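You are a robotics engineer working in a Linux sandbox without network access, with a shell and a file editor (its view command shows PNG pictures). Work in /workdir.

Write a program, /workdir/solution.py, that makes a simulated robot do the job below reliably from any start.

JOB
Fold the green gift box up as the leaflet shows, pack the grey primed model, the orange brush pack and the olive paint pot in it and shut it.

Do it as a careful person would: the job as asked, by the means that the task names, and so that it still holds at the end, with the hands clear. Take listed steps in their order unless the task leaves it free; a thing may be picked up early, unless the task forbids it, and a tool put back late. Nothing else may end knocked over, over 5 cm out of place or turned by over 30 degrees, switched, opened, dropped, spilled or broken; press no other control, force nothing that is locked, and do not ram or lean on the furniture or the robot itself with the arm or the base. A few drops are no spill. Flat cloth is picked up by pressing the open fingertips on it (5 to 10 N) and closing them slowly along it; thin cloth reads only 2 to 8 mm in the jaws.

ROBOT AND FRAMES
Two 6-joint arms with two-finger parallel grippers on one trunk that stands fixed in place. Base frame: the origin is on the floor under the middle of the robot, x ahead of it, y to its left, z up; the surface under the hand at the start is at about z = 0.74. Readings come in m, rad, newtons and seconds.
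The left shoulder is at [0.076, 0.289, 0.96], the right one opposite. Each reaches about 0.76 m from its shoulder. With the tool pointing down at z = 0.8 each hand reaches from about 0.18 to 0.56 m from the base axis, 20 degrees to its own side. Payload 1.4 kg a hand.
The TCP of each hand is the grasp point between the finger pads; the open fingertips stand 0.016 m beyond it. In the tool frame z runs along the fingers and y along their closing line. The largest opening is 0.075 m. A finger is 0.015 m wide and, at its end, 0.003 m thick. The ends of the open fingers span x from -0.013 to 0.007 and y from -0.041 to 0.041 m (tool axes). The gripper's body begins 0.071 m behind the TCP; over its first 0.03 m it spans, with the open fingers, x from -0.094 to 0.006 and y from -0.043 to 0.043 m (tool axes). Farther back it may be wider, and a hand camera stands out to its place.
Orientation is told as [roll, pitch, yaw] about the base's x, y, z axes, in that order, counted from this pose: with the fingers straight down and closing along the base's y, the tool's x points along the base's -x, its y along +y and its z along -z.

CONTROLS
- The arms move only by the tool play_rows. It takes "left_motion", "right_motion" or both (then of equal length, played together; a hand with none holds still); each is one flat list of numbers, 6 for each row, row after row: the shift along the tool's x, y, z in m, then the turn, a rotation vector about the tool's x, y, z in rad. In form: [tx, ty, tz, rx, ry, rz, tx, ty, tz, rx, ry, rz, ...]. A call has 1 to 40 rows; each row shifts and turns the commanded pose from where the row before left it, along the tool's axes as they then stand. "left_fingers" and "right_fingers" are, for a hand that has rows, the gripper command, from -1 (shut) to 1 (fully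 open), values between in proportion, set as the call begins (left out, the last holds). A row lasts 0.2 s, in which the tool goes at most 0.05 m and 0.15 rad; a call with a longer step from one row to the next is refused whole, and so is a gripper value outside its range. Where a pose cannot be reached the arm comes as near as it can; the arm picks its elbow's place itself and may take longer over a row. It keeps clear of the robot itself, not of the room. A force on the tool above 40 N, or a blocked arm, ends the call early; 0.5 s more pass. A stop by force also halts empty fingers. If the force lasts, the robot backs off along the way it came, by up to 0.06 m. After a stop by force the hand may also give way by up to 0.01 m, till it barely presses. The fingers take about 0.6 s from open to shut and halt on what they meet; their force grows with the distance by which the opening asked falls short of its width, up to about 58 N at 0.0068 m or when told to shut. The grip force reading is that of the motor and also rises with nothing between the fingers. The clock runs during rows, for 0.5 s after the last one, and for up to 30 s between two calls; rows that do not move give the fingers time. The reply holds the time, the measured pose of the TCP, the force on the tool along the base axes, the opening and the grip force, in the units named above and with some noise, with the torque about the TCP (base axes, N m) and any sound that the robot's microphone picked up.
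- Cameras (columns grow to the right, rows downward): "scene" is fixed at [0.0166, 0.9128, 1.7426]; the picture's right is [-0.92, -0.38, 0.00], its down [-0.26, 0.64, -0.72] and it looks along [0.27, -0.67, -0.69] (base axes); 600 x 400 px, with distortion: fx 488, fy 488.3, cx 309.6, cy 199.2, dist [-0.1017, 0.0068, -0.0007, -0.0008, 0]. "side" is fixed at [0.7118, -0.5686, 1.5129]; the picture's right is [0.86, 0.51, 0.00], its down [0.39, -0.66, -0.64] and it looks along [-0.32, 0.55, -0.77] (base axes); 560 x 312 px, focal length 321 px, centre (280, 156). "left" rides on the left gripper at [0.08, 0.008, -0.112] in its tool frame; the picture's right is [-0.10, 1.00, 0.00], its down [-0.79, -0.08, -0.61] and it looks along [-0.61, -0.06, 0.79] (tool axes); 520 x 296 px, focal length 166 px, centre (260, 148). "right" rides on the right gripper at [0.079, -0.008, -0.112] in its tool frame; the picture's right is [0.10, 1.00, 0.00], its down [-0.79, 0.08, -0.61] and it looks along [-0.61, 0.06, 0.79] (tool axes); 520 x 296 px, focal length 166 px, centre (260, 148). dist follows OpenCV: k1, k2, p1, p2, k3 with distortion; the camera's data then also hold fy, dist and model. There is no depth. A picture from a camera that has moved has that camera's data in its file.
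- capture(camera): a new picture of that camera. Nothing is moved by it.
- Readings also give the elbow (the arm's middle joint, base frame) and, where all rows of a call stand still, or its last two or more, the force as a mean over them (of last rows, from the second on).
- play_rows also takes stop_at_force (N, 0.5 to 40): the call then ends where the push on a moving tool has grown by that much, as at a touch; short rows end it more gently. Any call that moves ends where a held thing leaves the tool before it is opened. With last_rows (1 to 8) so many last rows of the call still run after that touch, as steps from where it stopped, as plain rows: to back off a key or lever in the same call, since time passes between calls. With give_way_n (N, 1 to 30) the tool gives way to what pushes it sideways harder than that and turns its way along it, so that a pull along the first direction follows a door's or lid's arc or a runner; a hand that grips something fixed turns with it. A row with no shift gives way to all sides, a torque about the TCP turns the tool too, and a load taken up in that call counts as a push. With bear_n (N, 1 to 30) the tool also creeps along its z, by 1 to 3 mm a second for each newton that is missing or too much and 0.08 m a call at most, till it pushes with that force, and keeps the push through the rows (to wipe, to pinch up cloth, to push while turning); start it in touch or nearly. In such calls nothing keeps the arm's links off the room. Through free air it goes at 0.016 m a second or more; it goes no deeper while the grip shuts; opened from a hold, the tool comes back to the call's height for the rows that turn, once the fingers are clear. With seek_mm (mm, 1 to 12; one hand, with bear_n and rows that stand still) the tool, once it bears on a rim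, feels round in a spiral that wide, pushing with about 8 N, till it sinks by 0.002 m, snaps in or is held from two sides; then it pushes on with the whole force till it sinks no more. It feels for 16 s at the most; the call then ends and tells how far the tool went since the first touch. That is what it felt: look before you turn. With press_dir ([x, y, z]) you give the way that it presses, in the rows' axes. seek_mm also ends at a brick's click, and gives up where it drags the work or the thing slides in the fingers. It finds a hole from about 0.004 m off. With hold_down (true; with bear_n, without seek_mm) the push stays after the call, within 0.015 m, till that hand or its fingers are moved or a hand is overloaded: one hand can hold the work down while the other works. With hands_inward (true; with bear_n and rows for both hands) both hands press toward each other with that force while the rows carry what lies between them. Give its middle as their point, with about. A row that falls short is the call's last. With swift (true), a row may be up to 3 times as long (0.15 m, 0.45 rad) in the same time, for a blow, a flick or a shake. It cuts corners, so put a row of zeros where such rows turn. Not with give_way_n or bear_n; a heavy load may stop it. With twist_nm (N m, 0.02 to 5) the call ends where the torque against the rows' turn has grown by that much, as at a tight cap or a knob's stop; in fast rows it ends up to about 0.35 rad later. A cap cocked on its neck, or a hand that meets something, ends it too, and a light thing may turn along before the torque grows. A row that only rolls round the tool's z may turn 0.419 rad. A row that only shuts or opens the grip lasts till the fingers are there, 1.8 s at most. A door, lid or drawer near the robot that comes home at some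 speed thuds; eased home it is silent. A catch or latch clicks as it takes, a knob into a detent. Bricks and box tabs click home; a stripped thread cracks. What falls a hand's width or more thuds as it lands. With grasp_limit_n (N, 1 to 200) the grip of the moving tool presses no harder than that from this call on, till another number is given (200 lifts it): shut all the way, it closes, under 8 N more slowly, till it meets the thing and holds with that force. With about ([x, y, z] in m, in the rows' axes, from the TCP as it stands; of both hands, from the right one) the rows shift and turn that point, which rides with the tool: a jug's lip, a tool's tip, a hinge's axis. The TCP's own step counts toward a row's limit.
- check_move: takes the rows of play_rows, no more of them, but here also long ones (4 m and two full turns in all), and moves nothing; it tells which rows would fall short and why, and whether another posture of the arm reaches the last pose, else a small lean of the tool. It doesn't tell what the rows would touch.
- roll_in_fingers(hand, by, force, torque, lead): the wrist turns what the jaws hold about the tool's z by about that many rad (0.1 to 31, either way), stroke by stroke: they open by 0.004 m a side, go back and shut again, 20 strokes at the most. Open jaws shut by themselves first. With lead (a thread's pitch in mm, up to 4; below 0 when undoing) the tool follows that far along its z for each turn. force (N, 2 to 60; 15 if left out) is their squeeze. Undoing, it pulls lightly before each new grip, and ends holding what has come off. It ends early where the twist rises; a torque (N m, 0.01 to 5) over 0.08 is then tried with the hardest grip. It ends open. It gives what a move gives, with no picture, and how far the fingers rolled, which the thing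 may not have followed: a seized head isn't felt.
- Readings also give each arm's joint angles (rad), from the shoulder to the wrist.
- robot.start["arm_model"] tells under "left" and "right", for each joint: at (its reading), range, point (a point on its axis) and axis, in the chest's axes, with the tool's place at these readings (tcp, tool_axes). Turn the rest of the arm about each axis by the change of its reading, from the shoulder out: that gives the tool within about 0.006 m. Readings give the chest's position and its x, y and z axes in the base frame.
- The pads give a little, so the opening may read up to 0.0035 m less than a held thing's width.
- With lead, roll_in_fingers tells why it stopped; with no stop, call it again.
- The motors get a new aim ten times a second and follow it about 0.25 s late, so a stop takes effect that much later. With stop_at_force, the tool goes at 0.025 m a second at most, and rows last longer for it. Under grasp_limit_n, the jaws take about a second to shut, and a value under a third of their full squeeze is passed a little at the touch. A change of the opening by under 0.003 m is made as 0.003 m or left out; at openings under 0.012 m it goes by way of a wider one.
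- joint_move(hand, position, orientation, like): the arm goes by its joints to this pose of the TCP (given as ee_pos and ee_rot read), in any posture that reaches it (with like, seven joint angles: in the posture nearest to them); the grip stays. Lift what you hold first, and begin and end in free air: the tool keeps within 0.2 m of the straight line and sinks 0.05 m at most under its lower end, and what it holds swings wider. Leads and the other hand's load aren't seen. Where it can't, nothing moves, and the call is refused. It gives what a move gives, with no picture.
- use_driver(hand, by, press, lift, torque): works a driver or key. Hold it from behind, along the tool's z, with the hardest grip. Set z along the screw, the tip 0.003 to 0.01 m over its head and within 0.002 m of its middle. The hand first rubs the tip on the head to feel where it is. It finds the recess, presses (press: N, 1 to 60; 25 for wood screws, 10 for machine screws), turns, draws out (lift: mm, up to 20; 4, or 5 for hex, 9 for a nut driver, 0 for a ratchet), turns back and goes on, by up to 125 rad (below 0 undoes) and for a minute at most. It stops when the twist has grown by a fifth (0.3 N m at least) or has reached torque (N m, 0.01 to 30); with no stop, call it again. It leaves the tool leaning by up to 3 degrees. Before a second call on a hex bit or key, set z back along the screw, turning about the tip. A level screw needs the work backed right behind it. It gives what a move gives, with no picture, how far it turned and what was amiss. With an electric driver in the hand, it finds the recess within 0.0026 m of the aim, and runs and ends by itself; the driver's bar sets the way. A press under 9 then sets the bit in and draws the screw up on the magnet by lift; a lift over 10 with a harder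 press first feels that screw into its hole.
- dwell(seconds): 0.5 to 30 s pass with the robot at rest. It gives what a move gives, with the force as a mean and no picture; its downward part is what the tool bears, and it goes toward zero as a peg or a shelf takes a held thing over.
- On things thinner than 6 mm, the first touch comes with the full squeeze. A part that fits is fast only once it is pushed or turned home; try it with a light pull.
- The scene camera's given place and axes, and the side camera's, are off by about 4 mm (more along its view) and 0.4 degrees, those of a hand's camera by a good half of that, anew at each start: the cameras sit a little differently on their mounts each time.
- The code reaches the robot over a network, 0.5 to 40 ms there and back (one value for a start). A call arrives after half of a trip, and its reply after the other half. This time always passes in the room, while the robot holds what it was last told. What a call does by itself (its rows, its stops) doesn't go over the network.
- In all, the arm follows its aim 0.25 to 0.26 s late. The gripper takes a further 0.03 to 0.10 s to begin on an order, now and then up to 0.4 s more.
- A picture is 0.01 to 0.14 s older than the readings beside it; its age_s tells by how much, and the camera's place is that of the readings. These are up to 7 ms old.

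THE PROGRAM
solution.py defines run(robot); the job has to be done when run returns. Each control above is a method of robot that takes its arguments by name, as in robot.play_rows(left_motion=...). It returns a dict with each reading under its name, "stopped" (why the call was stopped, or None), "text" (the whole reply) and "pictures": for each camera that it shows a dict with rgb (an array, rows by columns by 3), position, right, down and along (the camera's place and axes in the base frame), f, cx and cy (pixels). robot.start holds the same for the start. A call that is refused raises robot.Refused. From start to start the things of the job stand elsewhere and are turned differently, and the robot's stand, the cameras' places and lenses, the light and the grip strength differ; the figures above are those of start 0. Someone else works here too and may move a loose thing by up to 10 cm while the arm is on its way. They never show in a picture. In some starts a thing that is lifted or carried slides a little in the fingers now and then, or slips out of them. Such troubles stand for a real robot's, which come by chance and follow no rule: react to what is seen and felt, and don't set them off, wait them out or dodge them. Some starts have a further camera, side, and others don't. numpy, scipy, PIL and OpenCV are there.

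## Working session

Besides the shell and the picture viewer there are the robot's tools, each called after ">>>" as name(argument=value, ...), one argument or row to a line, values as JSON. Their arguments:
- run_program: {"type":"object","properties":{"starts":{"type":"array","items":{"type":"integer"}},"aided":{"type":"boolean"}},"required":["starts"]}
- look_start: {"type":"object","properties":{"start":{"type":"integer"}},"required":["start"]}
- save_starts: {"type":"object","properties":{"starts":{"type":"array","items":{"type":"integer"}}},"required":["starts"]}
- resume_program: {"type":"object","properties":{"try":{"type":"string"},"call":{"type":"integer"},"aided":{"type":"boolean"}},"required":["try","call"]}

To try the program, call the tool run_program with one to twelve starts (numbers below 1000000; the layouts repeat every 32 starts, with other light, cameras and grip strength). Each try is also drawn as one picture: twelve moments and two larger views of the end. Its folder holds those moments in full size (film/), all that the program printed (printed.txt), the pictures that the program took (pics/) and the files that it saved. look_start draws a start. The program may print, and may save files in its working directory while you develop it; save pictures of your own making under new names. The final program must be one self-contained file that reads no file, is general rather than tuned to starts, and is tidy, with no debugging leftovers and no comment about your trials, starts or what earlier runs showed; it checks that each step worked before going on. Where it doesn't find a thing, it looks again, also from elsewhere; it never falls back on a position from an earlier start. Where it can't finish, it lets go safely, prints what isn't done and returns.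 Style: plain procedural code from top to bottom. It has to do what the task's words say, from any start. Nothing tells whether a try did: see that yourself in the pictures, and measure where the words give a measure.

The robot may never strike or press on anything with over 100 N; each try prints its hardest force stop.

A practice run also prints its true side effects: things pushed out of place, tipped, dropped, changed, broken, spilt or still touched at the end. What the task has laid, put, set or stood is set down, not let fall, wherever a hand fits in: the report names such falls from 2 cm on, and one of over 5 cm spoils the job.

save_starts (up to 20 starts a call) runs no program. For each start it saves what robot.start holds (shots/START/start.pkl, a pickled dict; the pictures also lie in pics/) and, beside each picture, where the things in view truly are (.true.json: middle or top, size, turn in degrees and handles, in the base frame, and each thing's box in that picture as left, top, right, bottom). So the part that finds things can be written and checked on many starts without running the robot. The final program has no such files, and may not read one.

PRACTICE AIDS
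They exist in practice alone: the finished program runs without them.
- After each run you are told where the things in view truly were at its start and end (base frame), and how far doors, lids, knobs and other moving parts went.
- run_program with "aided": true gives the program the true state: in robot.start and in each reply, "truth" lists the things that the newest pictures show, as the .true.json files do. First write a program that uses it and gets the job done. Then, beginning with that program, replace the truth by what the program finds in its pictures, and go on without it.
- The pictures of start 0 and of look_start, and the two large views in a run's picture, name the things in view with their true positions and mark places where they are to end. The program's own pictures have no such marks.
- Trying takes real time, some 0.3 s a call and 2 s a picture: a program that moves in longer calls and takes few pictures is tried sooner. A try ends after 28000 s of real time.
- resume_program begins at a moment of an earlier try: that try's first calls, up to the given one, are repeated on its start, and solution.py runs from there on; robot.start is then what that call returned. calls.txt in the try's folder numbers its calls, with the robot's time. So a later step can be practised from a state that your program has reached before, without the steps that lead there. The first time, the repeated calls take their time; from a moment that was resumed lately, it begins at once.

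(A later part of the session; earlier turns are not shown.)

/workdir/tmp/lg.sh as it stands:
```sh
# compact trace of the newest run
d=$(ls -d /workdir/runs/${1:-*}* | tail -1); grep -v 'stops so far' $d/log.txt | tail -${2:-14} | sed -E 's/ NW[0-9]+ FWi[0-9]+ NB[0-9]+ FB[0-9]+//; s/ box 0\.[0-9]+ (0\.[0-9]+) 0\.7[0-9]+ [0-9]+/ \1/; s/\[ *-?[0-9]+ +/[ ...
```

```bash
cd /workdir; cat src/k_fold.py src/l_main.py
```

```text
# ---------------------------------------------------------------- folding

SIDES = ('far side', 'near side')
EARS = ('far front ear', 'near front ear', 'far back ear', 'near back ear')


def pin(S, way):
    arrive(S, way)
    glance(S, way.hand)
    follow(S, way, [1], 0.03, fix=1)
    follow(S, way, [2, 3], (0.004, 0.02))


def unpin(S, way):
    follow(S, way, [2, 1, 0], (0.03, 0.01, 0.03))


def grip_card(S, way, k, speed=0.02, still=3):
    follow(S, way, [k], speed, jaws=0, still=still, grasp_limit_n=200)
    if width(S, way.hand) < 0.0008:
        raise Miss('the fingers missed the card')


def release(S, way, jaws):
    play(S, {way.hand: [S.command[way.hand]]}, still=2, jaws=jaws)


def expect(S, name, angle):
    S.creased.add(name)
    S.folds[name] = angle


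def fold_over(S, way, name, first):
    """Turns a gripped side up and well past upright, brings it back and lets it go."""
    expect(S, name, 67)
    follow(S, way, range(first, first + 5), 0.012, still=10)
    follow(S, way, range(first + 5, first + 8))
    release(S, way, 0.04)
    follow(S, way, [first + 8])


def grip_side(S, way):
    follow(S, way, [1], fix=1)
    follow(S, way, [2], 0.008)
    grip_card(S, way, 2)


def raise_far_side(S):
    """The near side is pinned and the blank tipped up on that crease by its far edge, which then stays up high enough to be gripped."""
    if S.folds['far side'] > 12:
        way, = prepare(S, 0, far_side_job)
        arrive(S, way)
        grip_side(S, way)
        return fold_over(S, way, 'far side', 3)
    work, aid = prepare(S, 0, sweep_job)
    pin(S, aid)
    arrive(S, work)
    expect(S, 'far side', 10)
    expect(S, 'near side', 13)
    follow(S, work, [1, 2], (0.03, 0.004))
    follow(S, work, range(3, 12), 0.012, still=8)
    follow(S, work, range(12, 16), 0.015)
    for way in options(S, far_side_job(S, [work.hand]).work, S.box)[:1]:
        follow(S, way, [0], jaws=way.opening)
        grip_side(S, way)
        unpin(S, aid)
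        route(S, aid.hand, home(aid.hand))
        return fold_over(S, way, 'far side', 3)
    unpin(S, aid)


def raise_near_side(S):
    way, = prepare(S, 0, near_side_job)
    arrive(S, way)
    glance(S, way.hand)
    follow(S, way, [1], 0.03, fix=1)
    follow(S, way, [2, 3], (0.004, 0.008))
    grip_card(S, way, 4)
    fold_over(S, way, 'near side', 5)


def press_side(S, name):
    """Presses a side far inward for a while, so that it springs back no further than upright."""
    work, aid = prepare(S, 0, press_job, name)
    pin(S, aid)
    arrive(S, work)
    follow(S, work, range(1, 6), 0.015, fix=2)
    wait(S, 28)
    expect(S, name, 90)
    for ear in EARS:
        if PANELS[ear].parent == name:
            expect(S, ear, -20)
    follow(S, work, range(6, 10), 0.025)
    unpin(S, aid)


def fold_ear(S, name, top):
    work, aid = prepare(S, 1, ear_job, name, top)
    pin(S, aid)
    arrive(S, work, 0.075 if S.folds[name] < 30 else 0.04)
    glance(S, work.hand)
    follow(S, work, [1])
    grip_card(S, work, 2, 0.006, 2)
    expect(S, name, 0.6 * top)
    follow(S, work, range(3, 7), 0.015, still=2)
    wait(S, 20)
    follow(S, work, [7, 8])
    release(S, work, 0.024)
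    follow(S, work, [9], 0.03)
    unpin(S, aid)


def raise_front(S):
    """One hand lifts the box by its near side, so that the other gets a finger under the inner wall and can draw the front wall up."""
    work, aid = prepare(S, 1, front_job)
    arrive(S, aid, 0.045)
    glance(S, aid.hand)
    follow(S, aid, [1])
    grip_card(S, aid, 1)
    follow(S, aid, [2])
    arrive(S, work)
    follow(S, work, [1], fix=1)
    follow(S, work, [2], 0.01)
    grip_card(S, work, 3)
    for name, angle in (('front wall', 56), ('wall top', 5), ('inner wall', 5)):
        expect(S, name, angle)
    together(S, [(aid, [3, 4]), (work, [4, 5])], still=1)
    together(S, [(aid, [5, 5]), (work, [6, 7])], still=4)
    wait(S, 25)
    follow(S, work, [8, 9])
    release(S, work, 0.04)
    follow(S, work, [10])
    follow(S, aid, [6], still=2)
    release(S, aid, 0.04)
    follow(S, aid, [7])


def straighten(S, name):
    way, = prepare(S, 1, upright_job, name, 94)
    arrive(S, way)
    follow(S, way, [1])
    grip_card(S, way, 2, still=5)
    release(S, way, 0.03)
    follow(S, way, [0])


def roll_in(S):
    """Pushes the front wall upright, rolls the inner wall over the ears, squeezes the two together and presses the tabs into the floor."""
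    work, aid = prepare(S, 1, roll_job)
    pin(S, aid)
    arrive(S, work)
    follow(S, work, [1, 2])
    follow(S, work, range(3, 9), 0.01)
    wait(S, 10)
    for name in ('front wall', 'wall top', 'inner wall', 'near front ear', 'far front ear'):
        expect(S, name, 90)
    S.sounds = ''
    follow(S, work, [9], 0.008, still=2)
    follow(S, work, [10], 0.012, still=1)
    follow(S, work, [11], 0.006, jaws=0, grasp_limit_n=24, still=12)
    follow(S, work, [12], 0.01, still=4)
    follow(S, work, [13])
    release(S, work, 0.02)
    follow(S, work, [14])
    follow(S, work, [15], jaws=0, grasp_limit_n=200, still=2, fix=1)
    for k in (16, 17, 18):
        if 'click' not in S.sounds:
            follow(S, work, [k], 0.01, still=2)
    follow(S, work, [19, 20])
    unpin(S, aid)


def hold_wall(S, way):
    arrive(S, way)
    glance(S, way.hand)
    follow(S, way, [1], fix=1)
    grip_card(S, way, 1)


def leave_wall(S, way):
    follow(S, way, [1])
    release(S, way, 0.035)
    follow(S, way, [0])


def raise_back(S):
    """One hand tips the tray on its front crease, so that the other can take the flap and draw lid and back wall up."""
    work, aid = prepare(S, 1, back_job)
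    hold_wall(S, aid)
    follow(S, aid, [2, 3], 0.015, still=2)
    S.folds['pitch'] = 25
    try:
        arrive(S, work, 0.075)
    finally:
        del S.folds['pitch']
    follow(S, work, [1], 0.015)
    grip_card(S, work, 1)
    for name, angle in (('back wall', 42), ('lid', 0), ('flap', 0)):
        expect(S, name, angle)
    together(S, [(aid, [4, 5]), (work, [2, 3])])
    follow(S, work, range(4, 8), still=2)
    wait(S, 25)
    follow(S, work, [8, 9])
    release(S, work, 0.05)
    follow(S, work, [10])
    leave_wall(S, aid)


def twist(S, name, top, seconds):
    """Grips a wing or the flap and turns it about its crease to top, while the other hand holds the box down."""
    first = 35 if name == 'flap' and S.folds[name] < 25 else min(S.folds[name] + 45, 100)
    work, aid = prepare(S, 2, twist_job, name, first, top, (0, -30, 30) if name == 'flap' else (0, 20, -22))
    hold_wall(S, aid)
    follow(S, aid, [2])
    arrive(S, work, 0.075)
    follow(S, work, [1], still=1)
    grip_card(S, work, 2, 0.004)
    expect(S, name, (0.59 if seconds else 0.5) * top)
    follow(S, work, [3, 4], still=2)
    if seconds:
        wait(S, seconds)
    follow(S, work, [5, 6])
    release(S, work, 0.03)
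    follow(S, work, [7])
    leave_wall(S, aid)


def shut(S):
    """One hand brings the lid over and backs its wall; the other first holds the box and then tucks the flap in behind the inner wall."""
    work, aid = prepare(S, 2, shut_job)
    arrive(S, aid)
    follow(S, aid, [1], still=2, fix=1)
    follow(S, aid, [2, 3], (0.004, 0.02), still=2)
    arrive(S, work, 0.0)
    for name in ('back wall', 'lid'):
        expect(S, name, 54)
    follow(S, work, range(1, 8), 0.012, still=1)
    follow(S, work, [8], 0.012, jaws=0.072, still=1)
    follow(S, aid, range(4, 8), 0.015)
    follow(S, work, [9, 10], 0.006)
    follow(S, aid, [8])
    steer(S, [(work, [10, 11, 12, 13, 14, 15, 15, 16, 17, 18]), (aid, [9, 10, 11, 12, 13, 14, 15, 15, 16, 17])])
    follow(S, aid, [18], 0.015)
    route(S, aid.hand, home(aid.hand), 0.0)
    follow(S, work, [19], 0.012, still=2)
    wait(S, 25)
    follow(S, work, [20, 21], 0.012)
# ---------------------------------------------------------------- the job

def until(S, what, done, action, tries=4, check=look):
    """Does an action, and looks at what came of it, till it has worked."""
    for attempt in range(tries + 1):
        try:
            if attempt and check:
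                check(S)
            if done():
                return
            if attempt < tries:
                action()
        except Miss:
            let_go(S)
    raise GiveUp(f'could not {what}')


def get_ready(S):
    for hand in SIDE:
        settle(S, hand)
    until(S, 'survey the table', lambda: S.surveyed, lambda: survey(S), 2, None)


def clear_table(S):
    until(S, 'set the items aside', lambda: not any(in_the_way(S, name) for name in ITEMS),
          lambda: set_aside(S, [name for name in ITEMS if in_the_way(S, name)]), 12, None)


def place_blank(S):
    rounds = len(S.rounds)
    until(S, 'bring the blank within reach', lambda: len(S.rounds) > rounds, lambda: bring_blank(S), 3, None)


def fold_sides(S):
    until(S, 'raise the far side', lambda: S.folds['far side'] > 45, lambda: raise_far_side(S))
    until(S, 'raise the near side', lambda: S.folds['near side'] > 45, lambda: raise_near_side(S))
    for name in SIDES:
        until(S, 'crease the sides', lambda: S.folds[name] > 84, lambda: press_side(S, name))


def fold_ears(S):
    for name, top, least in zip(EARS, (130, 130, 148, 148), (68, 68, 80, 80)):
        until(S, 'fold the ears in', lambda: S.folds[name] > least, lambda: fold_ear(S, name, top))


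def fold_front(S):
    until(S, 'raise the front wall', lambda: S.folds['front wall'] > 45, lambda: raise_front(S))
    for name in SIDES:
        until(S, 'set the sides upright', lambda: S.folds[name] > 85, lambda: straighten(S, name))


def lock_front(S):
    until(S, 'lock the inner wall', lambda: S.folds['inner wall'] > 75, lambda: roll_in(S))
    for name in ('front wall', 'wall top', 'inner wall', *SIDES, *EARS[:2]):
        S.folds[name] = 90
        S.creased.discard(name)


def fold_back(S):
    until(S, 'raise the back wall', lambda: S.folds['back wall'] > 30, lambda: raise_back(S))


def fold_lid(S):
    for name in ('far wing', 'near wing'):
        until(S, 'fold the wings in', lambda: S.folds[name] > 35, lambda: twist(S, name, 105, 0))
        until(S, 'fold the wings in', lambda: S.folds[name] > 84, lambda: twist(S, name, 152, 20))
    until(S, 'fold the flap in', lambda: S.folds['flap'] > 45, lambda: twist(S, 'flap', 120, 0))


def pack_items(S):
    for name in ITEMS:
        until(S, f'pack the {name}', lambda: is_packed(S, name), lambda: pack(S, name), 8)


def shut_box(S):
    until(S, 'shut the lid', lambda: S.folds['back wall'] > 78 and S.folds['back wall'] + S.folds['lid'] > 170,
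          lambda: shut(S) if S.folds['flap'] > 45 else twist(S, 'flap', 120, 0), 6)


STAGES = (get_ready, clear_table, place_blank, fold_sides, fold_ears, fold_front, lock_front, fold_back, fold_lid, pack_items, shut_box)


def run(robot):
    S = begin(robot)
    for k, stage in enumerate(STAGES):
        try:
            stage(S)
        except (GiveUp, robot.Refused) as reason:
            print(f'Stopped: {reason}. Not done:', ', '.join(left.__name__.replace('_', ' ') for left in STAGES[k:]))
            break
    else:
        print('The box is folded, packed and shut.')
    let_go(S)
```

```bash
cd /workdir; cat src/h_look.py src/j_box.py dev/shim.py
```

```text
# ---------------------------------------------------------------- looking

# For the left hand (the right one mirrors them): the camera's place, the point looked at, and the heading.
ROOM_VIEWS = (((0.36, 0.33, 1.08), (0.45, 0.12), -80), ((0.24, 0.22, 1.1), (0.42, 0.05), -30), ((0.25, 0.1, 1.12), (0.6, 0.1), 0),
              ((0.36, 0.12, 1.08), (0.45, 0.25), 70), ((0.25, 0.33, 1.1), (0.38, 0.36), 10))
# The same, with the camera's place and the point looked at counted from the box.
BLANK_VIEWS = (((-0.12, 0.2, 0.3), (0, 0.02), -50), ((0.04, 0.2, 0.24), (0.02, 0.06), -110), ((-0.15, 0.04, 0.2), (-0.02, 0.06), 0),
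               ((0, 0, 0.24), (0.02, 0.1), 70), ((-0.04, 0.02, 0.22), (0.06, -0.04), -40))
BOX_VIEWS = (((-0.12, 0.22, 0.31), (0, 0.01), -50), ((0.03, 0.24, 0.27), (0, 0), -95), ((-0.16, 0.05, 0.3), (0, 0), -10))


def tour(S, places, origin=(0, 0, 0)):
    views = []
    for hand, side in SIDE.items():
        if len(places) > 1:
            route(S, OTHER[hand], home(OTHER[hand]))
        for eye, target, heading in places:
            views += view_from(S, hand, np.add(origin, np.multiply(eye, [1, side, 1])), np.add(origin[:2], np.multiply(target, [1, side])), side * heading)
    return views


def over_box(S):
    return np.r_[card_points(S.box, S.folds).mean(0)[:2], TABLE]


def take_bearings(S, places, near_box):
    """Looks at the flat blank from many places and calibrates both arms on it; gives the views."""
    for _ in range(3):
        views = tour(S, places, over_box(S) if near_box else (0, 0, 0))
        guesses = [(S.box, (0.125, 0.125, 0.6))] if near_box else [((0.47, 0.15, yaw), (0.2, 0.35, np.pi / 2)) for yaw in (0, np.pi)]
        boxes = [search_box(views[1::3], S.folds, *guess, 0.025) for guess in guesses]
        sightings = max([[seen for seen in (sight_blank(S, view, box) for view in views) if seen] for box in boxes], key=len)
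        if all(sum(seen.hand == hand for seen in sightings) >= 2 for hand in SIDE) and np.percentile(calibrate(S, S.rounds + [sightings]), 85) < 8:
            S.rounds.append(sightings)
            for view in views:
                place_camera(S, view)
            return views
    raise GiveUp('the flat blank was not found')


def spot_items(S, views, names):
    for name in names:
        pose, quality = find_item(S, views, name, (0.5, 0, 0), (0.3, 0.46))
        S.items.pop(name, None)
        if quality > 0.5:
            S.items[name] = pose


def seek_item(S, name):
    """Looks for an item all over the table, from other places each time."""
    for places in (ROOM_VIEWS[1::3], ROOM_VIEWS[::2], ROOM_VIEWS):
        spot_items(S, tour(S, places), [name])
        if name in S.items:
            return
    raise GiveUp(f'the {name} was not found')


def survey(S):
    views = take_bearings(S, ROOM_VIEWS, False)
    low = map_table(S, views)
    spot_items(S, views[1::2] + views[-2:-1], ITEMS)
    for name in ITEMS:
        if name not in S.items:
            seek_item(S, name)
    for x, y, _, radius in np.concatenate(item_spheres(S)):
        low &= length(CELLS[..., :2] - [x, y]) > radius + 0.04
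    S.low = distance_to(ndimage.binary_opening(low, iterations=3))
    S.surveyed = True


def look(S):
    """Finds the box's pose and the angles of its creases anew."""
    views, guesses = [], [S.folds]
    if S.folds['lid'] > 25:
        guesses += [{**S.folds, 'back wall': 90, 'lid': 90, 'flap': 88}, {**S.folds, 'back wall': 45, 'lid': 10}]
    for places in BOX_VIEWS:
        views += tour(S, [places], over_box(S))
        fit = max([fit_folded(S, views, S.box, folds) for folds in guesses], key=lambda f: f.merit)
        if fit.found.sum() < 0.65 * fit.due.sum():
            other = fit_folded(S, views, search_box(views, S.folds, S.box, (0.12, 0.12, 0.7), 0.015), S.folds)
            fit = max(fit, other, key=lambda f: f.merit)
        if fit.found.sum() > max(0.6 * fit.due.sum(), 45):
            break
    if fit.found.sum() < max(0.45 * fit.due.sum(), 30):
        raise GiveUp('the box was lost from sight')
    S.box = fit.box
    S.folds.update({name: fit.folds[name] for name in S.creased})


def glance(S, hand):
    """Checks from where a hand is that the box is still in its place."""
    fit = fit_card([take_view(S, hand)], S.box, S.folds, np.r_[0.004, 0.004, 0.02, np.full(len(HINGES), 0.02)], (0.001, 0.003), (6, 4, 3, 2))
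    if fit.due.sum() > 20 and fit.found.sum() < 0.3 * fit.due.sum():
        raise Miss('the box is not where it was')
    return fit


def begin(robot):
    S = SimpleNamespace(robot=robot, reply=robot.start, white={}, offset={}, mount={}, command={}, adrift=set(), sounds='', rounds=[], surveyed=False,
                        box=np.array([0.45, 0.15, 0]), folds={name: 0.0 for name in HINGES + ['roll']}, creased=set(), items={}, packed={},
                        edge=0.15, tall=0.55 - CELLS[..., 0], low=np.ones(CELLS.shape[:2]))
    for hand in SIDE:
        (p, R), picture = read_pose(S, hand), robot.start['pictures'][hand]
        S.mount[hand] = (picture['position'] - p) @ R, R.T @ np.c_[picture['right'], picture['down'], picture['along']]
        S.offset[hand], S.command[hand] = np.zeros(6), read_joints(S, hand)
    S.given_mount = dict(S.mount)
    return S
# ---------------------------------------------------------------- moving the box

ENOUGH = 0.45


def usual_place(S, stage):
    """Where both hands reach best for the sides (stage 0), the walls (1) and the lid (2)."""
    x, y, yaw = ((0.41, 0.085, 33), (0.4, 0.04, -5), (0.42, 0.04, 17))[stage]
    return np.array([max(x, S.edge + 0.105), y, np.radians(yaw)])


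def best_place(S, tasks, usual):
    """The pose of the box, not far from the usual one, at which the hardest of these jobs is easiest."""
    things, known, best = item_spheres(S), {}, (0, 0, 0)

    def merit(k):
        if k not in known:
            score = min(choose(S, task, usual + np.multiply(k, [0.015, 0.02, 0.12]), things)[0] for task in tasks)
            known[k] = min(score, 0.7) - 0.025 * length(k), score
        return known[k]

    moves = sorted(zip(*grid(range(-4, 4), range(-3, 3), range(-3, 3))), key=length)
    for k in moves:
        if 0.7 - 0.025 * length(k) < merit(best)[0] or (len(known) > 90 and merit(best)[1] > 0.25):
            break
        best = max(best, k, key=merit)
    return merit(best)[1], usual + np.multiply(best, [0.015, 0.02, 0.12])


def box_path(S, goal):
    """Poses that lead the box to goal, turning it about the middle of the card."""
    middle = (over_box(S) - lying(S.box)[1]) @ turn(2, S.box[2])
    ends = [np.r_[carried([middle], pose)[0, :2], yaw] for pose, yaw in ((S.box, S.box[2]), (goal, S.box[2] + wrap(goal[2] - S.box[2])))]
    return np.array([np.r_[carried([-middle], pose)[0, :2], pose[2]] for pose in np.linspace(*ends, 5)])


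def path_room(S, path):
    points, things = card_points(S.box, S.folds, 'outline'), np.concatenate([NOTHING, *item_spheres(S)])
    rooms = [min(card_room(S, points, pose), gap(spheres(moved_points(S, card_points(S.box, S.folds), pose), 0), things) / 0.012) for pose in path]
    return min(rooms[1:]) - min(rooms[0] - 0.3, 0)


def slide_holds(S, path):
    """Two holds, well apart, with which the hands can slide the card along path; None if there are none."""
    spots = np.array([(x, y, 0) for x in (0, -60, 60) for y in (-155, -100, -40, 40, 100, 165, 240)]) / 1000
    k, line, flip, lean = grid(np.arange(len(spots)), np.arange(4) * np.pi / 4, (1, -1), np.radians([0, -18, 18, -34, 34, -47, 47]))
    points = carried(spots, path)[:, k]
    steps = [step(0, 60), step(0, 11), step(0, 3, push=(0, -4))] + [step(0, 3, push=(0, -11))] * 7 + [step(0, 3), step(0, 60)]
    ways = make_ways(S, SIDE, [(points[j], turn(2, line)) for j in (0, 0, 0, 0, 0, 1, 2, 3, 4, 4, 4, 4)], steps, flip, lean, 0.3 * np.abs(lean), 0.0, low_corner=True)
    heading = np.gradient(points, axis=0).transpose(1, 0, 2)
    ways.poses[3][:, 4:9] += 4.6 * heading / np.maximum(length(heading), 0.002)[..., None]
    best = {}
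    for way in options(S, [keep_off_card(S, ways, [0, 3], margin=0.003)], S.box, item_spheres(S)):
        best.setdefault((way.hand, k[way.index]), []).append(way)
    pairs = []
    for a, b in ((a, b) for (h, i), A in best.items() for (g, j), B in best.items() if h < g and length(spots[i] - spots[j]) > 0.11 for a in A[:2] for b in B[:2]):
        score = min(a.score, b.score, *[(gap(a.shape[:, j].reshape(-1, 4), b.shape[:, j]) - 0.015) / 0.03 for j in (3, 6, 9)])
        pairs.append((score > 0.25, score - a.cost - b.cost + 2 * min(length(a.poses[0][3] - b.poses[0][3]), 0.25), len(pairs), (a, b)))
    return max(pairs)[3] if pairs and max(pairs)[0] else None


def slide(S, goal):
    """Slides the card toward goal under the fingertips of both hands, as far as they reach in one stroke."""
    change = np.r_[(goal - S.box)[:2], wrap(goal[2] - S.box[2])]
    middle, most = box_path(S, goal), min(1.2, 0.8 / max(abs(change[2]), 0.01))
    for share in most * np.array([1, 0.8, 0.6, 0.4, 0.25]):
        for aside in ((0, 0), (-0.03, 0), (0, -0.04), (-0.06, 0), (0.03, 0), (-0.03, -0.06), (0, 0.04))[:1 if share > 0.9 else None]:
            pivot = np.r_[over_box(S)[:2] + share * (moved_points(S, over_box(S), middle[-1]) - over_box(S))[:2] + aside, S.box[2] + share * change[2]]
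            path = box_path(S, np.r_[carried([(lying(S.box)[1] - over_box(S)) @ turn(2, S.box[2])], pivot)[0, :2], pivot[2]])
            holds = path_room(S, path) > 0.2 and slide_holds(S, path)
            if holds:
                for way in holds:
                    make_room(S, way)
                    pin(S, way)
                together(S, [(way, range(4, 12)) for way in holds], [0.015] + [0.006] * 4 + [0.015, 0.025, 0.03])
                S.box = path[3] + 0.3 * (path[4] - path[3])
                return
    raise GiveUp('the blank cannot be slid to where it can be folded')


def drag(S, goal):
    """Draws the box to goal by a wall that stands; False if none can be held all the way."""
    path, sets = box_path(S, goal), []
    for name in ['front wall'] if S.folds['inner wall'] > 60 else [name for name in SIDES if S.folds[name] > 60]:
        grip = [step(-3.3, 25, back=back) if name == 'front wall' else polar(S.folds[name], 28, back=back) for back in [55] + [0] * 5 + [55]]
        ways = crease_ways(S, name, grip, (0, -25, 25), range(-30, 31, 15), 0.04)
        keep_off_card(S, ways, [1], [name, 'wall top', 'inner wall', 'near front ear', 'far front ear'], 0.04)
        ways.poses = moved(ways.poses, S.box, path[[0, 0, 1, 2, 3, 4, 4]])
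        sets.append(ways)
    for way in options(S, sets, S.box, item_spheres(S))[:1] if path_room(S, path) > 0 else ():
        if way.score > 0.25:
            make_room(S, way)
            arrive(S, way)
            follow(S, way, [1], fix=1)
            grip_card(S, way, 1)
            follow(S, way, range(2, 6), 0.012, fix=1)
            play(S, {way.hand: [S.command[way.hand]]}, still=2, jaws=0.035)
            follow(S, way, [6])
            S.box = path[-1]
            return True
    return False


def move_box(S, goal):
    for _ in range(10):
        if length((goal - S.box)[:2]) < 0.008 and abs(wrap(goal[2] - S.box[2])) < 0.06:
            return
        if not drag(S, goal):
            slide(S, goal)
        look(S)


def bring_blank(S):
    look(S)
    move_box(S, best_place(S, [sweep_job(S), near_side_job(S)], usual_place(S, 0))[1])
    take_bearings(S, BLANK_VIEWS, True)


def prepare(S, stage, make, *details):
    """The ways to do a job, after the box is moved to a better place for it if need be."""
    for _ in range(3):
        task = make(S, *details)
        score, ways = choose(S, task, S.box, item_spheres(S))
        if score >= ENOUGH:
            break
        better, goal = best_place(S, [task], usual_place(S, stage))
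        if better < score + 0.12 and score > 0.1 or better <= 0:
            break
        move_box(S, goal)
        ways = []
    if not ways:
        score, ways = choose(S, make(S, *details), S.box, item_spheres(S))
    if not ways:
        raise GiveUp('the hands do not reach the box as they must')
    for way in ways:
        make_room(S, way)
    return ways


# ================= dev shim
import pickle, time, os, traceback
np.set_printoptions(precision=3, suppress=True, linewidth=200)
class Spy:
    def __init__(s, r): s.r = r; s.start = r.start; s.Refused = r.Refused; s.truth = {}; s.log = open('log.txt', 'a'); s.read = open('readings.txt', 'a'); s.note(r.start); s.n = 0
    def note(s, r):
        for t in r.get('truth', []):
            s.truth[t['name'].replace('green gift box', '').strip() or 'box'] = dict(t, time=r.get('time'))
    def __getattr__(s, n):
        def f(**k):
            r = getattr(s.r, n)(**k); s.note(r); s.n += 1; s.last = r
            if n != 'capture': print(s.n, f"{r['time']:.1f}", n, *[f"{h[0]} {np.array(r[h + '_ee_pos']) * 1e3 // 1} F{np.round(r[h + '_contact_force'])} w{r[h + '_gripper_width'] * 1e3:.1f}" for h in SIDE], r.get('heard', ''), file=s.read, flush=True)
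            for l in r.get('text', '').split('\n'):
                if l.strip() and not l.startswith(('time', 'left_', 'right_', 'chest', 'left joints', 'right joints', 'truth', 'taken', 'stops so far')): print('  >>', n, r.get('time'), l[:200], file=s.log, flush=True)
            return r
        return f
def dump(S, name):
    pickle.dump({**{k: v for k, v in S.__dict__.items() if k not in ('robot', 'reply')}, 'when': S.reply['time']}, open(name + '.pkl', 'wb'))
def load(robot, path):
    return SimpleNamespace(robot=robot, reply=robot.start, **pickle.load(open(path, 'rb')))
_take_view = take_view
def take_view(S, hand):
    view = _take_view(S, hand)
    os.makedirs('views', exist_ok=True)
    pickle.dump(dict(reply={k: v for k, v in S.reply.items() if k not in ('text', 'pictures', 'truth')}, shot=S.robot.last, hand=hand, command=dict(S.command), offset=dict(S.offset), mount=dict(S.mount), given=S.given_mount, box=S.box, folds=dict(S.folds),
                     creased=set(S.creased), truth=dict(S.robot.truth), white=dict(S.white)), open(f'views/{len(os.listdir("views")):03d}.pkl', 'wb'))
    return view
SHORT={'near side':'NS','far side':'FS','near front ear':'NF','far front ear':'FF','near back ear':'NB','far back ear':'FB','front wall':'FW','wall top':'WT','inner wall':'IW','back wall':'BW','lid':'LID','near wing':'NW','far wing':'FWi','flap':'FL'}
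def tname(n): return n.replace('near','left').replace('far','right').replace('wing','lid wing').replace('flap','lid flap')
def say(S, *a):
    print(f"{S.reply['time']:.0f}s", *a, file=S.robot.log, flush=True)
def report(S):
    T = S.robot.truth; s = f"box {S.box[0]:.3f} {S.box[1]:.3f} {np.degrees(wrap(S.box[2])):.0f}"
    if 'box' in T:
        s += ' off ' + str(np.r_[(S.box[:2] - T['box']['centre'][:2]) * 1e3, np.degrees(wrap(S.box[2] - np.radians(T['box']['yaw'])))].round(1))
    for n, k in SHORT.items():
        t = T.get(tname(n), {}).get('now')
        if n in S.creased or abs((t or 0) - S.folds[n]) > 14 and t is not None: s += f" {k}={S.folds[n]:.0f}" + ('' if t is None or abs(t - S.folds[n]) < 2.5 else f"({t:.0f})")
    return s
def traced(name, after=None):
    f = globals()[name]
    def g(S, *a, **k):
        if not after: say(S, name, *[x.round(3) if isinstance(x, np.ndarray) else x for x in a if isinstance(x, (str, int, np.ndarray))])
        try: r = f(S, *a, **k)
        except (Miss, GiveUp) as e:
            if not getattr(e, 'told', 0): say(S, '!!', type(e).__name__, e, [x.name + ':' + str(x.lineno) for x in traceback.extract_tb(e.__traceback__) if x.name != 'g'][:4]); e.told = 1
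            raise
        if after: say(S, ' ', name, after(S, r, *a))
        return r
    globals()[name] = g
for n in ('raise_far_side', 'raise_near_side', 'press_side', 'fold_ear', 'raise_front', 'straighten', 'roll_in', 'raise_back', 'twist', 'shut', 'slide', 'carry_item', 'rake', 'seek_item', 'move_box', 'let_go'): traced(n)
traced('look', lambda S, r: report(S))
traced('take_bearings', lambda S, r, *a: f"{len(S.rounds[-1])} {report(S)} " + str({h[0]: np.degrees(S.offset[h]).round(1).tolist() for h in SIDE}))
traced('survey', lambda S, r: f"edge {S.edge:.3f} " + str({n: p.round(3).tolist() for n, p in S.items.items()}))
traced('prepare', lambda S, r, *a: ' '.join(f'{w.hand[0]}{w.index}:{w.score:.2f}' for w in r))
traced('best_place', lambda S, r, *a: f'{r[0]:.2f} {r[1]}')
traced('sight_item', lambda S, r, h, n, sp: f'{r*1e3:.0f} {S.items[n]}')
traced('glance', lambda S, r, h: f'{r.found.sum():.0f}/{r.due.sum():.0f} {((r.box - S.box) * [1e3, 1e3, 57]).round(1)}')

_until = until; _until.__defaults__ = (4, look)
def until(S, *a, **k):
    dump(S, f"s{S.robot.n:04d}"); return _until(S, *a, **k)
def start_no(): return os.getcwd().split('_start')[-1]
def find_state(robot):
    import glob
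    for f in sorted(glob.glob(f'/workdir/runs/*_start{start_no()}/s*.pkl'))[::-1]:
        if os.path.getsize(f) and abs(pickle.load(open(f, 'rb')).get('when', -9) - robot.start['time']) < 0.35: return f
SNAPS = []
def snap(S, label='', cams=('scene', 'side')):
    ims = []; keep = S.reply
    for c in cams:
        try: p = S.robot.capture(camera=c)['pictures'][c]
        except Exception: continue
        A = np.c_[p['right'], p['down'], p['along']]; l = (np.r_[S.box[:2], TABLE + 0.06] - p['position']) @ A; u, v = p['f'] * l[:2] / l[2] + [p['cx'], p['cy']]; r = p['f'] * 0.2 / l[2]
        ims.append(cv2.warpAffine(np.uint8(p['rgb']), np.array([[120 / r, 0, 120 - u * 120 / r], [0, 120 / r, 120 - v * 120 / r]]), (240, 240), flags=cv2.INTER_CUBIC))
    im = np.concatenate(ims); cv2.putText(im, str(label), (2, 14), 0, 0.5, (255, 255, 0)); SNAPS.append(im)
    rows = [np.concatenate((SNAPS[k:k + 6] + [0 * im] * 6)[:6], 1) for k in range(0, len(SNAPS), 6)]; cv2.imwrite('snaps.png', np.concatenate(rows)[..., ::-1])
    T = S.robot.truth; b = T.get('box'); M = turn(2, S.box[2]); out = []
    for h in SIDE:
        p, f = felt(S, h); out.append(f"{h[0]} {((p - lying(S.box)[1]) @ M * 1e3).round().astype(int)} f{(f @ M).round(1)}")
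    say(S, label, f"box {b['centre'][0]:.3f} {b['centre'][1]:.3f} {b['centre'][2]:.3f} {b['yaw']:.0f}", *[f"{SHORT[n]}{T[tname(n)]['now']:.0f}" for n in WATCH if tname(n) in T], *out)
WATCH = ['back wall', 'lid', 'flap', 'near wing', 'far wing', 'near back ear', 'far back ear']
def go(robot, first=0, last=99, state=None):
    robot = Spy(robot); S = load(robot, state or find_state(robot)) if first else begin(robot); t = time.time()
    try:
        for k, stage in list(enumerate(STAGES))[first:last + 1]:
            dump(S, f'stage{k}'); say(S, f'## {k} {stage.__name__} call {robot.n} real {time.time() - t:.0f}'); stage(S)
        dump(S, f'stage{k + 1}'); let_go(S); print('done', stage.__name__, robot.n, report(S))
    except (GiveUp, Miss) as e:
        print('gave up', stage.__name__, e, report(S)); dump(S, 'end')
    except Exception:
        print(traceback.format_exc()[-600:]); dump(S, 'end')
    return S
```

```bash
cd /workdir; sh tmp/lg.sh 110_start1 30; echo; sh tmp/lg.sh 110_start3 24; echo;  sh tmp/lg.sh 110_start4 14
```

```text
699s ## 5 fold_front call 313 real 723
699s raise_front
699s best_place 0.80 [ 0.4 0.04 -0.087]
699s move_box [ 0.4 0.04 -0.087]
720s look box 0.399 0.038 -5 off [ 1.6 -5.1 -1.2] NS=92 FS=89 NF=79 FF=78 NB=89 FB=88
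720s prepare r10:0.80 l20:0.80
726s glance 160/173 [ 0.5 -1.8 -0.3]
784s look box 0.411 0.035 -7 off [ 1.5 -5. -0.7] NS=92 FS=82 NF=90 FF=81 NB=84 FB=88 FW=50 WT=5 IW=8
784s straighten far side
789s prepare l30:0.80
804s look box 0.407 0.035 -7 off [ 1.9 -5.1 -0.6] NS=92 FS=89 NF=90 FF=87 NB=84 FB=88 FW=50 WT=3 IW=8
804s ## 6 lock_front call 359 real 855
804s roll_in
804s prepare r27:0.80 l83:0.80
807s glance 82/104 [ 0.2 -2.5 -0.3]
 >> play_rows 850.8 heard: click, click
860s look box 0.405 0.029 -7 off [ 2.1 -5.3 -0.3] NS=92 FS=90 NF=90 FF=90 NB=84 FB=88 FW=90 WT=89(80) IW=90(99)
860s ## 7 fold_back call 385 real 925
860s raise_back
865s prepare l0:0.80 r7:0.80
869s glance 148/179 [ 3.1 -1.8 -0.3]
929s look box 0.407 0.032 -7 off [ 2.4 -4.7 -1.2] NB=88 FB=89 BW=39 LID=-1 FL=0
929s ## 8 fold_lid call 408 real 1025
929s twist far wing 105 0
929s best_place 0.78 [0.42 0.04 0.297]
929s move_box [0.42 0.04 0.297]
945s look box 0.421 0.044 17 off [ 3.4 -5.3 -0.8] NB=89 FB=88 BW=38 LID=-0 FL=-2
945s prepare l0:0.80 r17:0.80
948s glance 134/184 [ 1.5 -1.8 -0.4]
993s !! GiveUp the box was lost from sight ['look:1253']

624s prepare l5:0.80 r250:0.80
628s glance 63/68 [ 2.4 1.3 -0.1]
636s glance 103/112 [-0.6 -1.4 -0.1]
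678s look box 0.431 0.043 -1 off [-0.3 9.1 1.7] NS=91 FS=83 NF=79(77) FF=78 NB=87(89) FB=86
678s ## 5 fold_front call 280 real 695
678s raise_front
678s best_place 0.80 [ 0.441 0.04 -0.207]
678s move_box [ 0.441 0.04 -0.207]
699s look box 0.441 0.040 -12 off [0. 8.3 2.1] NS=91 FS=84 NF=80(77) FF=78 NB=87(89) FB=86
703s prepare r10:0.80 l19:0.80
708s glance 146/163 [-1.3 -2.7 -0.3]
766s look box 0.445 0.046 -11 off [-0.4 10.4 1.9] NS=92 FS=78 NF=90 FF=77 NB=75 FB=86 FW=48 WT=7 IW=9
766s straighten far side
766s prepare r13:0.80
778s look box 0.445 0.046 -11 off [-0.5 9.6 2.2] NS=92 FS=84 NF=90 FF=82 NB=74 FB=86 FW=46 WT=6 IW=11
778s straighten far side
778s prepare r13:0.80
791s look box 0.442 0.046 -11 off [-0.1 9.4 2.2] NS=92 FS=84 NF=90 FF=82 NB=74 FB=86 FW=46 WT=5 IW=11
791s straighten far side
791s prepare l8:0.80
811s look box 0.437 0.045 -10 off [0.1 8.7 1.8] NS=92 FS=84 NF=90 FF=82 NB=74 FB=86 FW=45 WT=4 IW=12(9)
811s straighten far side
811s prepare l8:0.80
831s look box 0.434 0.044 -10 off [-1. 8.8 1.2] NS=93 FS=84 NF=91 FF=82 NB=74 FB=86 FW=46 WT=3 IW=13(9)

0s ## 0 get_ready call 0 real 0
38s take_bearings 8 box 0.407 0.356 8 off [-14.7 -0.9 0.3] {'l': [0.4, -0.8, 0.6, 2.4, -0.9, -0.9], 'r': [0.3, -0.5, 0.8, 0.2, -1.6, 1.1]}
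38s seek_item paint pot
120s !! GiveUp the paint pot was not found ['seek_item:1223']
```

```bash
cd /workdir; awk '$2>=944' runs/110_start1/readings.txt | cut -c1-170; cat tmp/lib.py | head -120; ls runs/110_start1 runs/110_start1/film
```

```text
419 944.7 play_rows l [324. 221. 956.] F[0. 0. 0.] w0.0 r [332. -33. 958.] F[1. 1. 0.] w0.0 
421 947.8 play_rows l [324. 221. 956.] F[ 1. -0.  0.] w0.0 r [416. -25. 844.] F[-2. -1. -0.] w44.4 
423 949.2 play_rows l [324. 221. 956.] F[1. 0. 0.] w0.0 r [415. -24. 786.] F[-4. -3.  1.] w44.4 
424 949.9 play_rows l [324. 221. 956.] F[ 2. -1. -0.] w0.0 r [414. -27. 781.] F[-6. -3.  0.] w44.4 
425 951.2 play_rows l [324. 221. 956.] F[ 1. -1.  0.] w0.0 r [415. -26. 783.] F[-0. -0.  0.] w8.7 
426 952.2 play_rows l [324. 221. 956.] F[ 1. -1.  1.] w0.0 r [415. -26. 781.] F[-4. -3.  7.] w8.7 
427 954.9 play_rows l [453. 291. 882.] F[-4. -1.  0.] w74.7 r [415. -26. 781.] F[-2. -2.  8.] w8.7 
428 956.2 play_rows l [455. 261. 849.] F[-0. -0. -0.] w74.7 r [415. -26. 781.] F[-4. -1.  8.] w8.7 
429 958.0 play_rows l [457. 260. 851.] F[-1.  0.  1.] w2.1 r [415. -27. 781.] F[-4. -2.  8.] w8.7 
430 960.5 play_rows l [438. 237. 859.] F[1. 2. 1.] w2.1 r [415. -27. 781.] F[-2. -2.  9.] w8.7 
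431 962.2 play_rows l [450. 255. 852.] F[-2. -0.  0.] w2.1 r [415. -27. 781.] F[-3. -2.  8.] w8.7 
432 963.5 play_rows l [450. 255. 852.] F[-1. -2.  0.] w30.0 r [415. -27. 781.] F[-2. -2.  7.] w8.7 
433 964.6 play_rows l [445. 280. 881.] F[-2. -1. -2.] w30.0 r [415. -27. 781.] F[-3. -1.  8.] w8.7 
434 965.6 play_rows l [445. 280. 882.] F[ 1. -1. -0.] w30.0 r [414. -26. 783.] F[-1. -0.  1.] w8.7 
435 966.9 play_rows l [445. 280. 882.] F[ 1. -0. -1.] w30.0 r [415. -26. 783.] F[ 1.  0. -1.] w34.5 
436 968.2 play_rows l [445. 280. 882.] F[ 0. -0. -1.] w30.0 r [413. -27. 839.] F[-6. -4. -1.] w34.5 
437 970.6 play_rows l [360. 228. 963.] F[5. 1. 2.] w1.8 r [413. -27. 839.] F[-1. -1. -0.] w34.5 
439 973.2 play_rows l [360. 228. 963.] F[5. 2. 2.] w1.8 r [333. -28. 957.] F[ 1. -0.  0.] w0.0 
441 978.4 play_rows l [397. 233. 923.] F[-2. -0.  0.] w1.8 r [333. -28. 957.] F[2. 1. 0.] w0.0 
443 981.1 play_rows l [397. 233. 923.] F[-3. -0. -0.] w1.8 r [412. -28. 928.] F[-2. -0. -1.] w0.0 
445 989.1 play_rows l [325. 143. 939.] F[ 1. -1.  1.] w1.5 r [412. -28. 928.] F[-2. -1. -1.] w0.0 
447 993.2 play_rows l [325. 143. 939.] F[0. 0. 0.] w1.5 r [325.  42. 935.] F[1. 1. 0.] w0.0 
import glob,pickle,sys,time,os
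exec('\n\n'.join(open(f).read() for f in sorted(glob.glob('/workdir/src/*.py'))))
np.set_printoptions(precision=3,suppress=True,linewidth=200)
from PIL import Image
def rundir(n): return sorted(glob.glob(f'/workdir/runs/{n:03d}*' if isinstance(n,int) else f'/workdir/runs/{n}*'))[0]
def recs(n): return [pickle.load(open(f,'rb')) for f in sorted(glob.glob(rundir(n)+'/views/*.pkl'))]
def state_of(r):
    S=SimpleNamespace(white=dict(r['white']),offset=dict(r['offset']),mount=dict(r['mount']),given_mount=r['given'],box=r['box'],folds=dict(r['folds']),creased=set(r['creased']),command=r['command'],reply=r['reply'],items={},packed={})
    return S
def view_of(S,r):
    S.command=r['command']; S.robot=SimpleNamespace(capture=lambda camera:r['shot']); return take_view(S,r['hand'])
def sheet(ims,cols,name='/workdir/tmp/a.png',scale=1):
    h,w=ims[0].shape[:2]; o=np.zeros((h*((len(ims)-1)//cols+1),w*cols,3),np.uint8)
    for k,im in enumerate(ims):
        im=np.clip(im,0,255); o[k//cols*h:k//cols*h+h,k%cols*w:k%cols*w+w]=im if im.ndim==3 else im[...,None]
    if scale!=1: o=cv2.resize(o,None,fx=scale,fy=scale,interpolation=cv2.INTER_AREA if scale<1 else cv2.INTER_CUBIC)
    Image.fromarray(o).save(name)
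def true_box(r):
    t=r['truth']['box']; return np.r_[t['centre'][:2],np.radians(t['yaw'])]
def draw(view,box,folds,reach=3):
    im=np.clip(view.rgb,0,255).astype(np.uint8).copy(); im=cv2.resize(im,None,fx=2,fy=2,interpolation=cv2.INTER_CUBIC)
    e=expected_edges(view,frames(box,folds)); o=edge_offsets(view,e,reach)
    for uv,d in zip(e.uv,o): cv2.circle(im,tuple(np.int32((uv*2+0.5)*16)),16,(255,0,0) if np.isnan(d) else (255,255,0) if abs(d)>1 else (0,0,255),-1,shift=4)
    return im
def surveyed(n):
    R=recs(n)[:12]; S=state_of(R[0]); S.white={}
    V=[view_of(S,r) for r in R]
    box=search_box(V[:2]+V[3::5],S.folds,np.array([0.47,0.17,0]),(0.2,0.3,np.pi),0.025)
    seen=[s for s in (sight_blank(S,v,box) for v in V) if s]
    for s in seen: s.box=box
    calibrate(S,[seen])
    for v in V: place_camera(S,v)
    S.truth=R[-1]['truth']
    return S,V
TN={'model':'grey primed model','brush pack':'orange brush pack','paint pot':'olive paint pot'}
def gauge(S,tb,t):
    """true item -> calibrated frame via the box"""
    a=S.box[2]-tb[2]; return np.r_[S.box[:2]+turn(2,a)[:2,:2]@(np.array(t['centre'][:2])-tb[:2]),np.radians(t['yaw'])+a]
def item_error(S,tb,truth,n,pose):
    t=gauge(S,tb,truth[TN[n]]); t[2]-=np.pi/2*(n=='model'); d=(pose[:2]-t[:2])@turn(2,t[2] if n!='paint pot' else 0)[:2,:2]*1e3
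    a=np.degrees(wrap(pose[2]-t[2])); return d.round().astype(int),round(a if n=='model' else (a+90)%180-90) if n!='paint pot' else 0
import json
EDGE={**{s:0.2 for s in (11,16)},**{s:0.235 for s in (2,6,7,9,14,21,22,23,24,26,28,30,31)},**{s:0.285 for s in (0,1,4,5,10,12,13,27,29)},**{s:0.34 for s in (3,8,15,17,18,19,20,25)}}
def layout(s):
    T={}
    for f in glob.glob(f'/workdir/shots/{s}/pics/*.true.json'):
        d=json.load(open(f)); T.update({t['name']:t for t in (d if isinstance(d,list) else d['things'])})
    st=pickle.load(open(f'/workdir/shots/{s}/start.pkl','rb')); S=begin(SimpleNamespace(start=st)); S.edge=EDGE[s]; S.tall=np.ones_like(S.low)
    P=lambda t:np.r_[t['centre'][:2],np.radians(t['yaw'])]
    S.box=P(T['green gift box'])
    for n,t in TN.items():
        p=P(T[t])
        if n=='model': p[2]-=np.pi/2; p[:2]-=0.016*np.array([np.cos(p[2]),np.sin(p[2])])
        S.items[n]=p
    S.T=T
    return S
SHORT={'near side':'NS','far side':'FS','near front ear':'NF','far front ear':'FF','near back ear':'NB','far back ear':'FB','front wall':'FW','wall top':'WT','inner wall':'IW','back wall':'BW','lid':'LID','near wing':'NW','far wing':'FWi','flap':'FL'}
def tname(n): return n.replace('near','left').replace('far','right').replace('wing','lid wing').replace('flap','lid flap')
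def true_folds(r): return {'roll':0,**{n:r['truth'].get(tname(n),{}).get('now',r['folds'][n]) for n in HINGES}}
def looks(n):
    """groups of consecutive views taken with the same guess"""
    R=recs(n); G=[]
    for r in R:
        if G and np.array_equal(G[-1][-1]['box'],r['box']) and G[-1][-1]['folds']==r['folds'] and r['shot']['pictures'][r['hand']]['position'][2]>0.97 and G[-1][-1]['shot']['pictures'][G[-1][-1]['hand']]['position'][2]>0.97: G[-1].append(r)
        else: G.append([r])
    return [g for g in G if len(g) in (2,4,6) and g[0]['hand']!=g[-1]['hand']]
def errs(S,fit,r):
    T=true_folds(r); return ' '.join(f"{SHORT[n]}{fit.folds[n]-T[n]:+.0f}" for n in HINGES if n in S.creased and abs(fit.folds[n]-T[n])>3)
def state(n,name,t=None):
    S=SimpleNamespace(**pickle.load(open(rundir(n)+f'/{name}.pkl','rb'))); S.reply=recs(n)[-1]['reply']; return S
def at(n,t): return min(recs(n),key=lambda r:abs(r['reply']['time']-t))
def item_marks(im,v,name,p,k=2):
    it=ITEMS[name]; P=carried(it.rim,p); o=it.outward@lying(p)[0].T; P=P+UP*np.where(((v.position-P)*o).sum(-1)>0,*it.rims)[:,None]
    for uv in pixels(v,P): cv2.circle(im,tuple(np.int32((uv+.5)*k)),2,(255,0,255),-1)
    return im
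def why(S,ways,box,hand,things=(),top=3):
    points,R,tips,forces=poses=moved(ways.poses,ways.box,box)
    true=backward(hand, points - apply(R, tips), R); joints=np.stack(aim(S,hand,*poses),1)
    lag=length(np.diff(forward(hand,joints)[0],axis=1))[:,0]; jr=joint_room(joints).min(1)/0.15
    joints[:,0]=true; sh=balls(hand,joints,ways.opening); bulk=sh[:,0,:,FINGER_BALLS:]
    T={'joint':jr,'lag':(0.108-lag)/0.02,'body':(body_gap(hand,sh).min(1)-0.005)/0.02,'over':((bulk[...,2]-bulk[...,3]).min(-1)-TABLE-0.008)/0.012,'wall':wall_gap(S,sh[:,0])/0.01,'things':gap(sh[:,0],np.concatenate([NOTHING,*things]))/0.01,'room':ways.room[:,None]+0*jr,
       'backing':np.where((forces[..., 2] < -2.5) & (points[..., 2] < TABLE + 0.07), points[..., 0] - S.edge, 1)/0.025}
    tot=np.min([v.min(1) for v in T.values()],0)
    for k in np.argsort(-tot)[:top]: print(' ',hand,k,f'{tot[k]:.2f}',{n:(round(float(v[k].min()),2),int(v[k].argmin())) for n,v in T.items() if v[k].min()<0.8})
runs/110_start1:
calls.txt
end.pkl
film
film.png
log.txt
pics
printed.txt
readings.txt
s0002.pkl
s0024.pkl
s0078.pkl
s0135.pkl
s0160.pkl
s0187.pkl
s0204.pkl
s0221.pkl
s0253.pkl
s0273.pkl
s0293.pkl
s0313.pkl
s0349.pkl
s0359.pkl
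s0385.pkl
s0408.pkl
solution.py
stage0.pkl
stage1.pkl
stage2.pkl
stage3.pkl
stage4.pkl
stage5.pkl
stage6.pkl
stage7.pkl
stage8.pkl
views

runs/110_start1/film:
00_0s.png
01_36s.png
02_73s.png
03_113s.png
04_143s.png
05_216s.png
06_272s.png
07_395s.png
08_501s.png
09_726s.png
10_853s.png
11_993s.png
```

```bash
cd /workdir; for s in 3 9; do grep -E 'look|##|!!|>>|press|raise|straight' runs/110_start$s/log.txt | sed -E 's/off \[[^]]*\]//; s/  +/ /g' | cut -c1-130 | sed -n '/## 3/,$p' | head -42; echo; done
```

```text
198s ## 3 fold_sides call 100 real 203
198s raise_far_side
235s look box 0.442 0.123 34 
296s look box 0.455 0.115 33 NS=10 FS=70
296s raise_near_side
327s look box 0.462 0.118 34 NS=67 FS=69
327s press_side far side
380s look box 0.457 0.117 36 NS=67 FS=84 FF=-4(-1) FB=-0
380s press_side near side
435s look box 0.458 0.118 36 NS=98 FS=85 NF=-43 FF=-5(-1) NB=-41(-43) FB=-1
435s ## 4 fold_ears call 188 real 425
458s look box 0.445 0.041 -5 NS=97 FS=83 NF=-42 FF=-1 NB=-41(-43) FB=1
511s look box 0.445 0.041 -5 NS=97 FS=84 NF=-43 FF=78 NB=-41 FB=1
568s look box 0.438 0.042 -4 NS=89 FS=84 NF=79 FF=78 NB=-41 FB=1
621s look box 0.438 0.042 -4 NS=88 FS=85 NF=79 FF=78 NB=-41 FB=87
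678s look box 0.431 0.043 -1 NS=91 FS=83 NF=79(77) FF=78 NB=87(89) FB=86
678s ## 5 fold_front call 280 real 695
678s raise_front
699s look box 0.441 0.040 -12 NS=91 FS=84 NF=80(77) FF=78 NB=87(89) FB=86
766s look box 0.445 0.046 -11 NS=92 FS=78 NF=90 FF=77 NB=75 FB=86 FW=48 WT=7 IW=9
766s straighten far side
778s look box 0.445 0.046 -11 NS=92 FS=84 NF=90 FF=82 NB=74 FB=86 FW=46 WT=6 IW=11
778s straighten far side
791s look box 0.442 0.046 -11 NS=92 FS=84 NF=90 FF=82 NB=74 FB=86 FW=46 WT=5 IW=11
791s straighten far side
811s look box 0.437 0.045 -10 NS=92 FS=84 NF=90 FF=82 NB=74 FB=86 FW=45 WT=4 IW=12(9)
811s straighten far side
831s look box 0.434 0.044 -10 NS=93 FS=84 NF=91 FF=82 NB=74 FB=86 FW=46 WT=3 IW=13(9)

207s ## 3 fold_sides call 121 real 212
207s raise_far_side
270s look box 0.416 0.083 34 NS=10 FS=69
270s raise_near_side
 >> play_rows 292.4 left hand out of reach, approached as far as the arm can: row 1 (row 1: the arm can't take that pose from this
292s !! Miss left hand out of reach, approached as far as the arm can: row 1 (row 1: the arm can't take that pose from this postur
309s look box 0.427 0.085 34 NS=67 FS=68
309s press_side far side
365s look box 0.426 0.084 35 NS=66 FS=85 FF=-8(-1) FB=-1
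365s press_side near side
422s look box 0.426 0.084 35 NS=97 FS=86 NF=-43 FF=-5(-1) NB=-40(-43) FB=-1
422s ## 4 fold_ears call 199 real 422
444s look box 0.402 0.040 -5 NS=98 FS=84 NF=-43 FF=-1 NB=-40(-43) FB=-1
491s look box 0.402 0.041 -4 NS=97 FS=85 NF=-43 FF=78 NB=-40(-43) FB=-1
548s look box 0.399 0.042 -5 NS=88 FS=85 NF=79 FF=78 NB=-41 FB=-1
601s look box 0.399 0.042 -4 NS=88 FS=85 NF=80 FF=78 NB=-40(-43) FB=88
657s look box 0.392 0.043 -3 NS=90 FS=85 NF=79 FF=77 NB=87 FB=87
657s ## 5 fold_front call 291 real 681
657s raise_front
674s !! Miss the fingers missed the card ['raise_front:1721', 'grip_card:1618']
693s look box 0.390 0.055 -2 NS=84 FS=84 NF=79 FF=77 NB=85 FB=86
693s raise_front
757s look box 0.395 0.054 -2 NS=93 FS=78 NF=90 FF=77 NB=80 FB=86 FW=44 WT=8 IW=10
757s raise_front
779s !! Miss the fingers missed the card ['raise_front:1721', 'grip_card:1618']
798s look box 0.392 0.057 -2 NS=81 FS=77 NF=79 FF=76 NB=82 FB=85 FW=44 WT=7 IW=10
798s raise_front
816s !! Miss the fingers missed the card ['raise_front:1721', 'grip_card:1618']
835s look box 0.390 0.060 -1 NS=81 FS=77 NF=78 FF=76 NB=74 FB=84 FW=42 WT=7 IW=10
```

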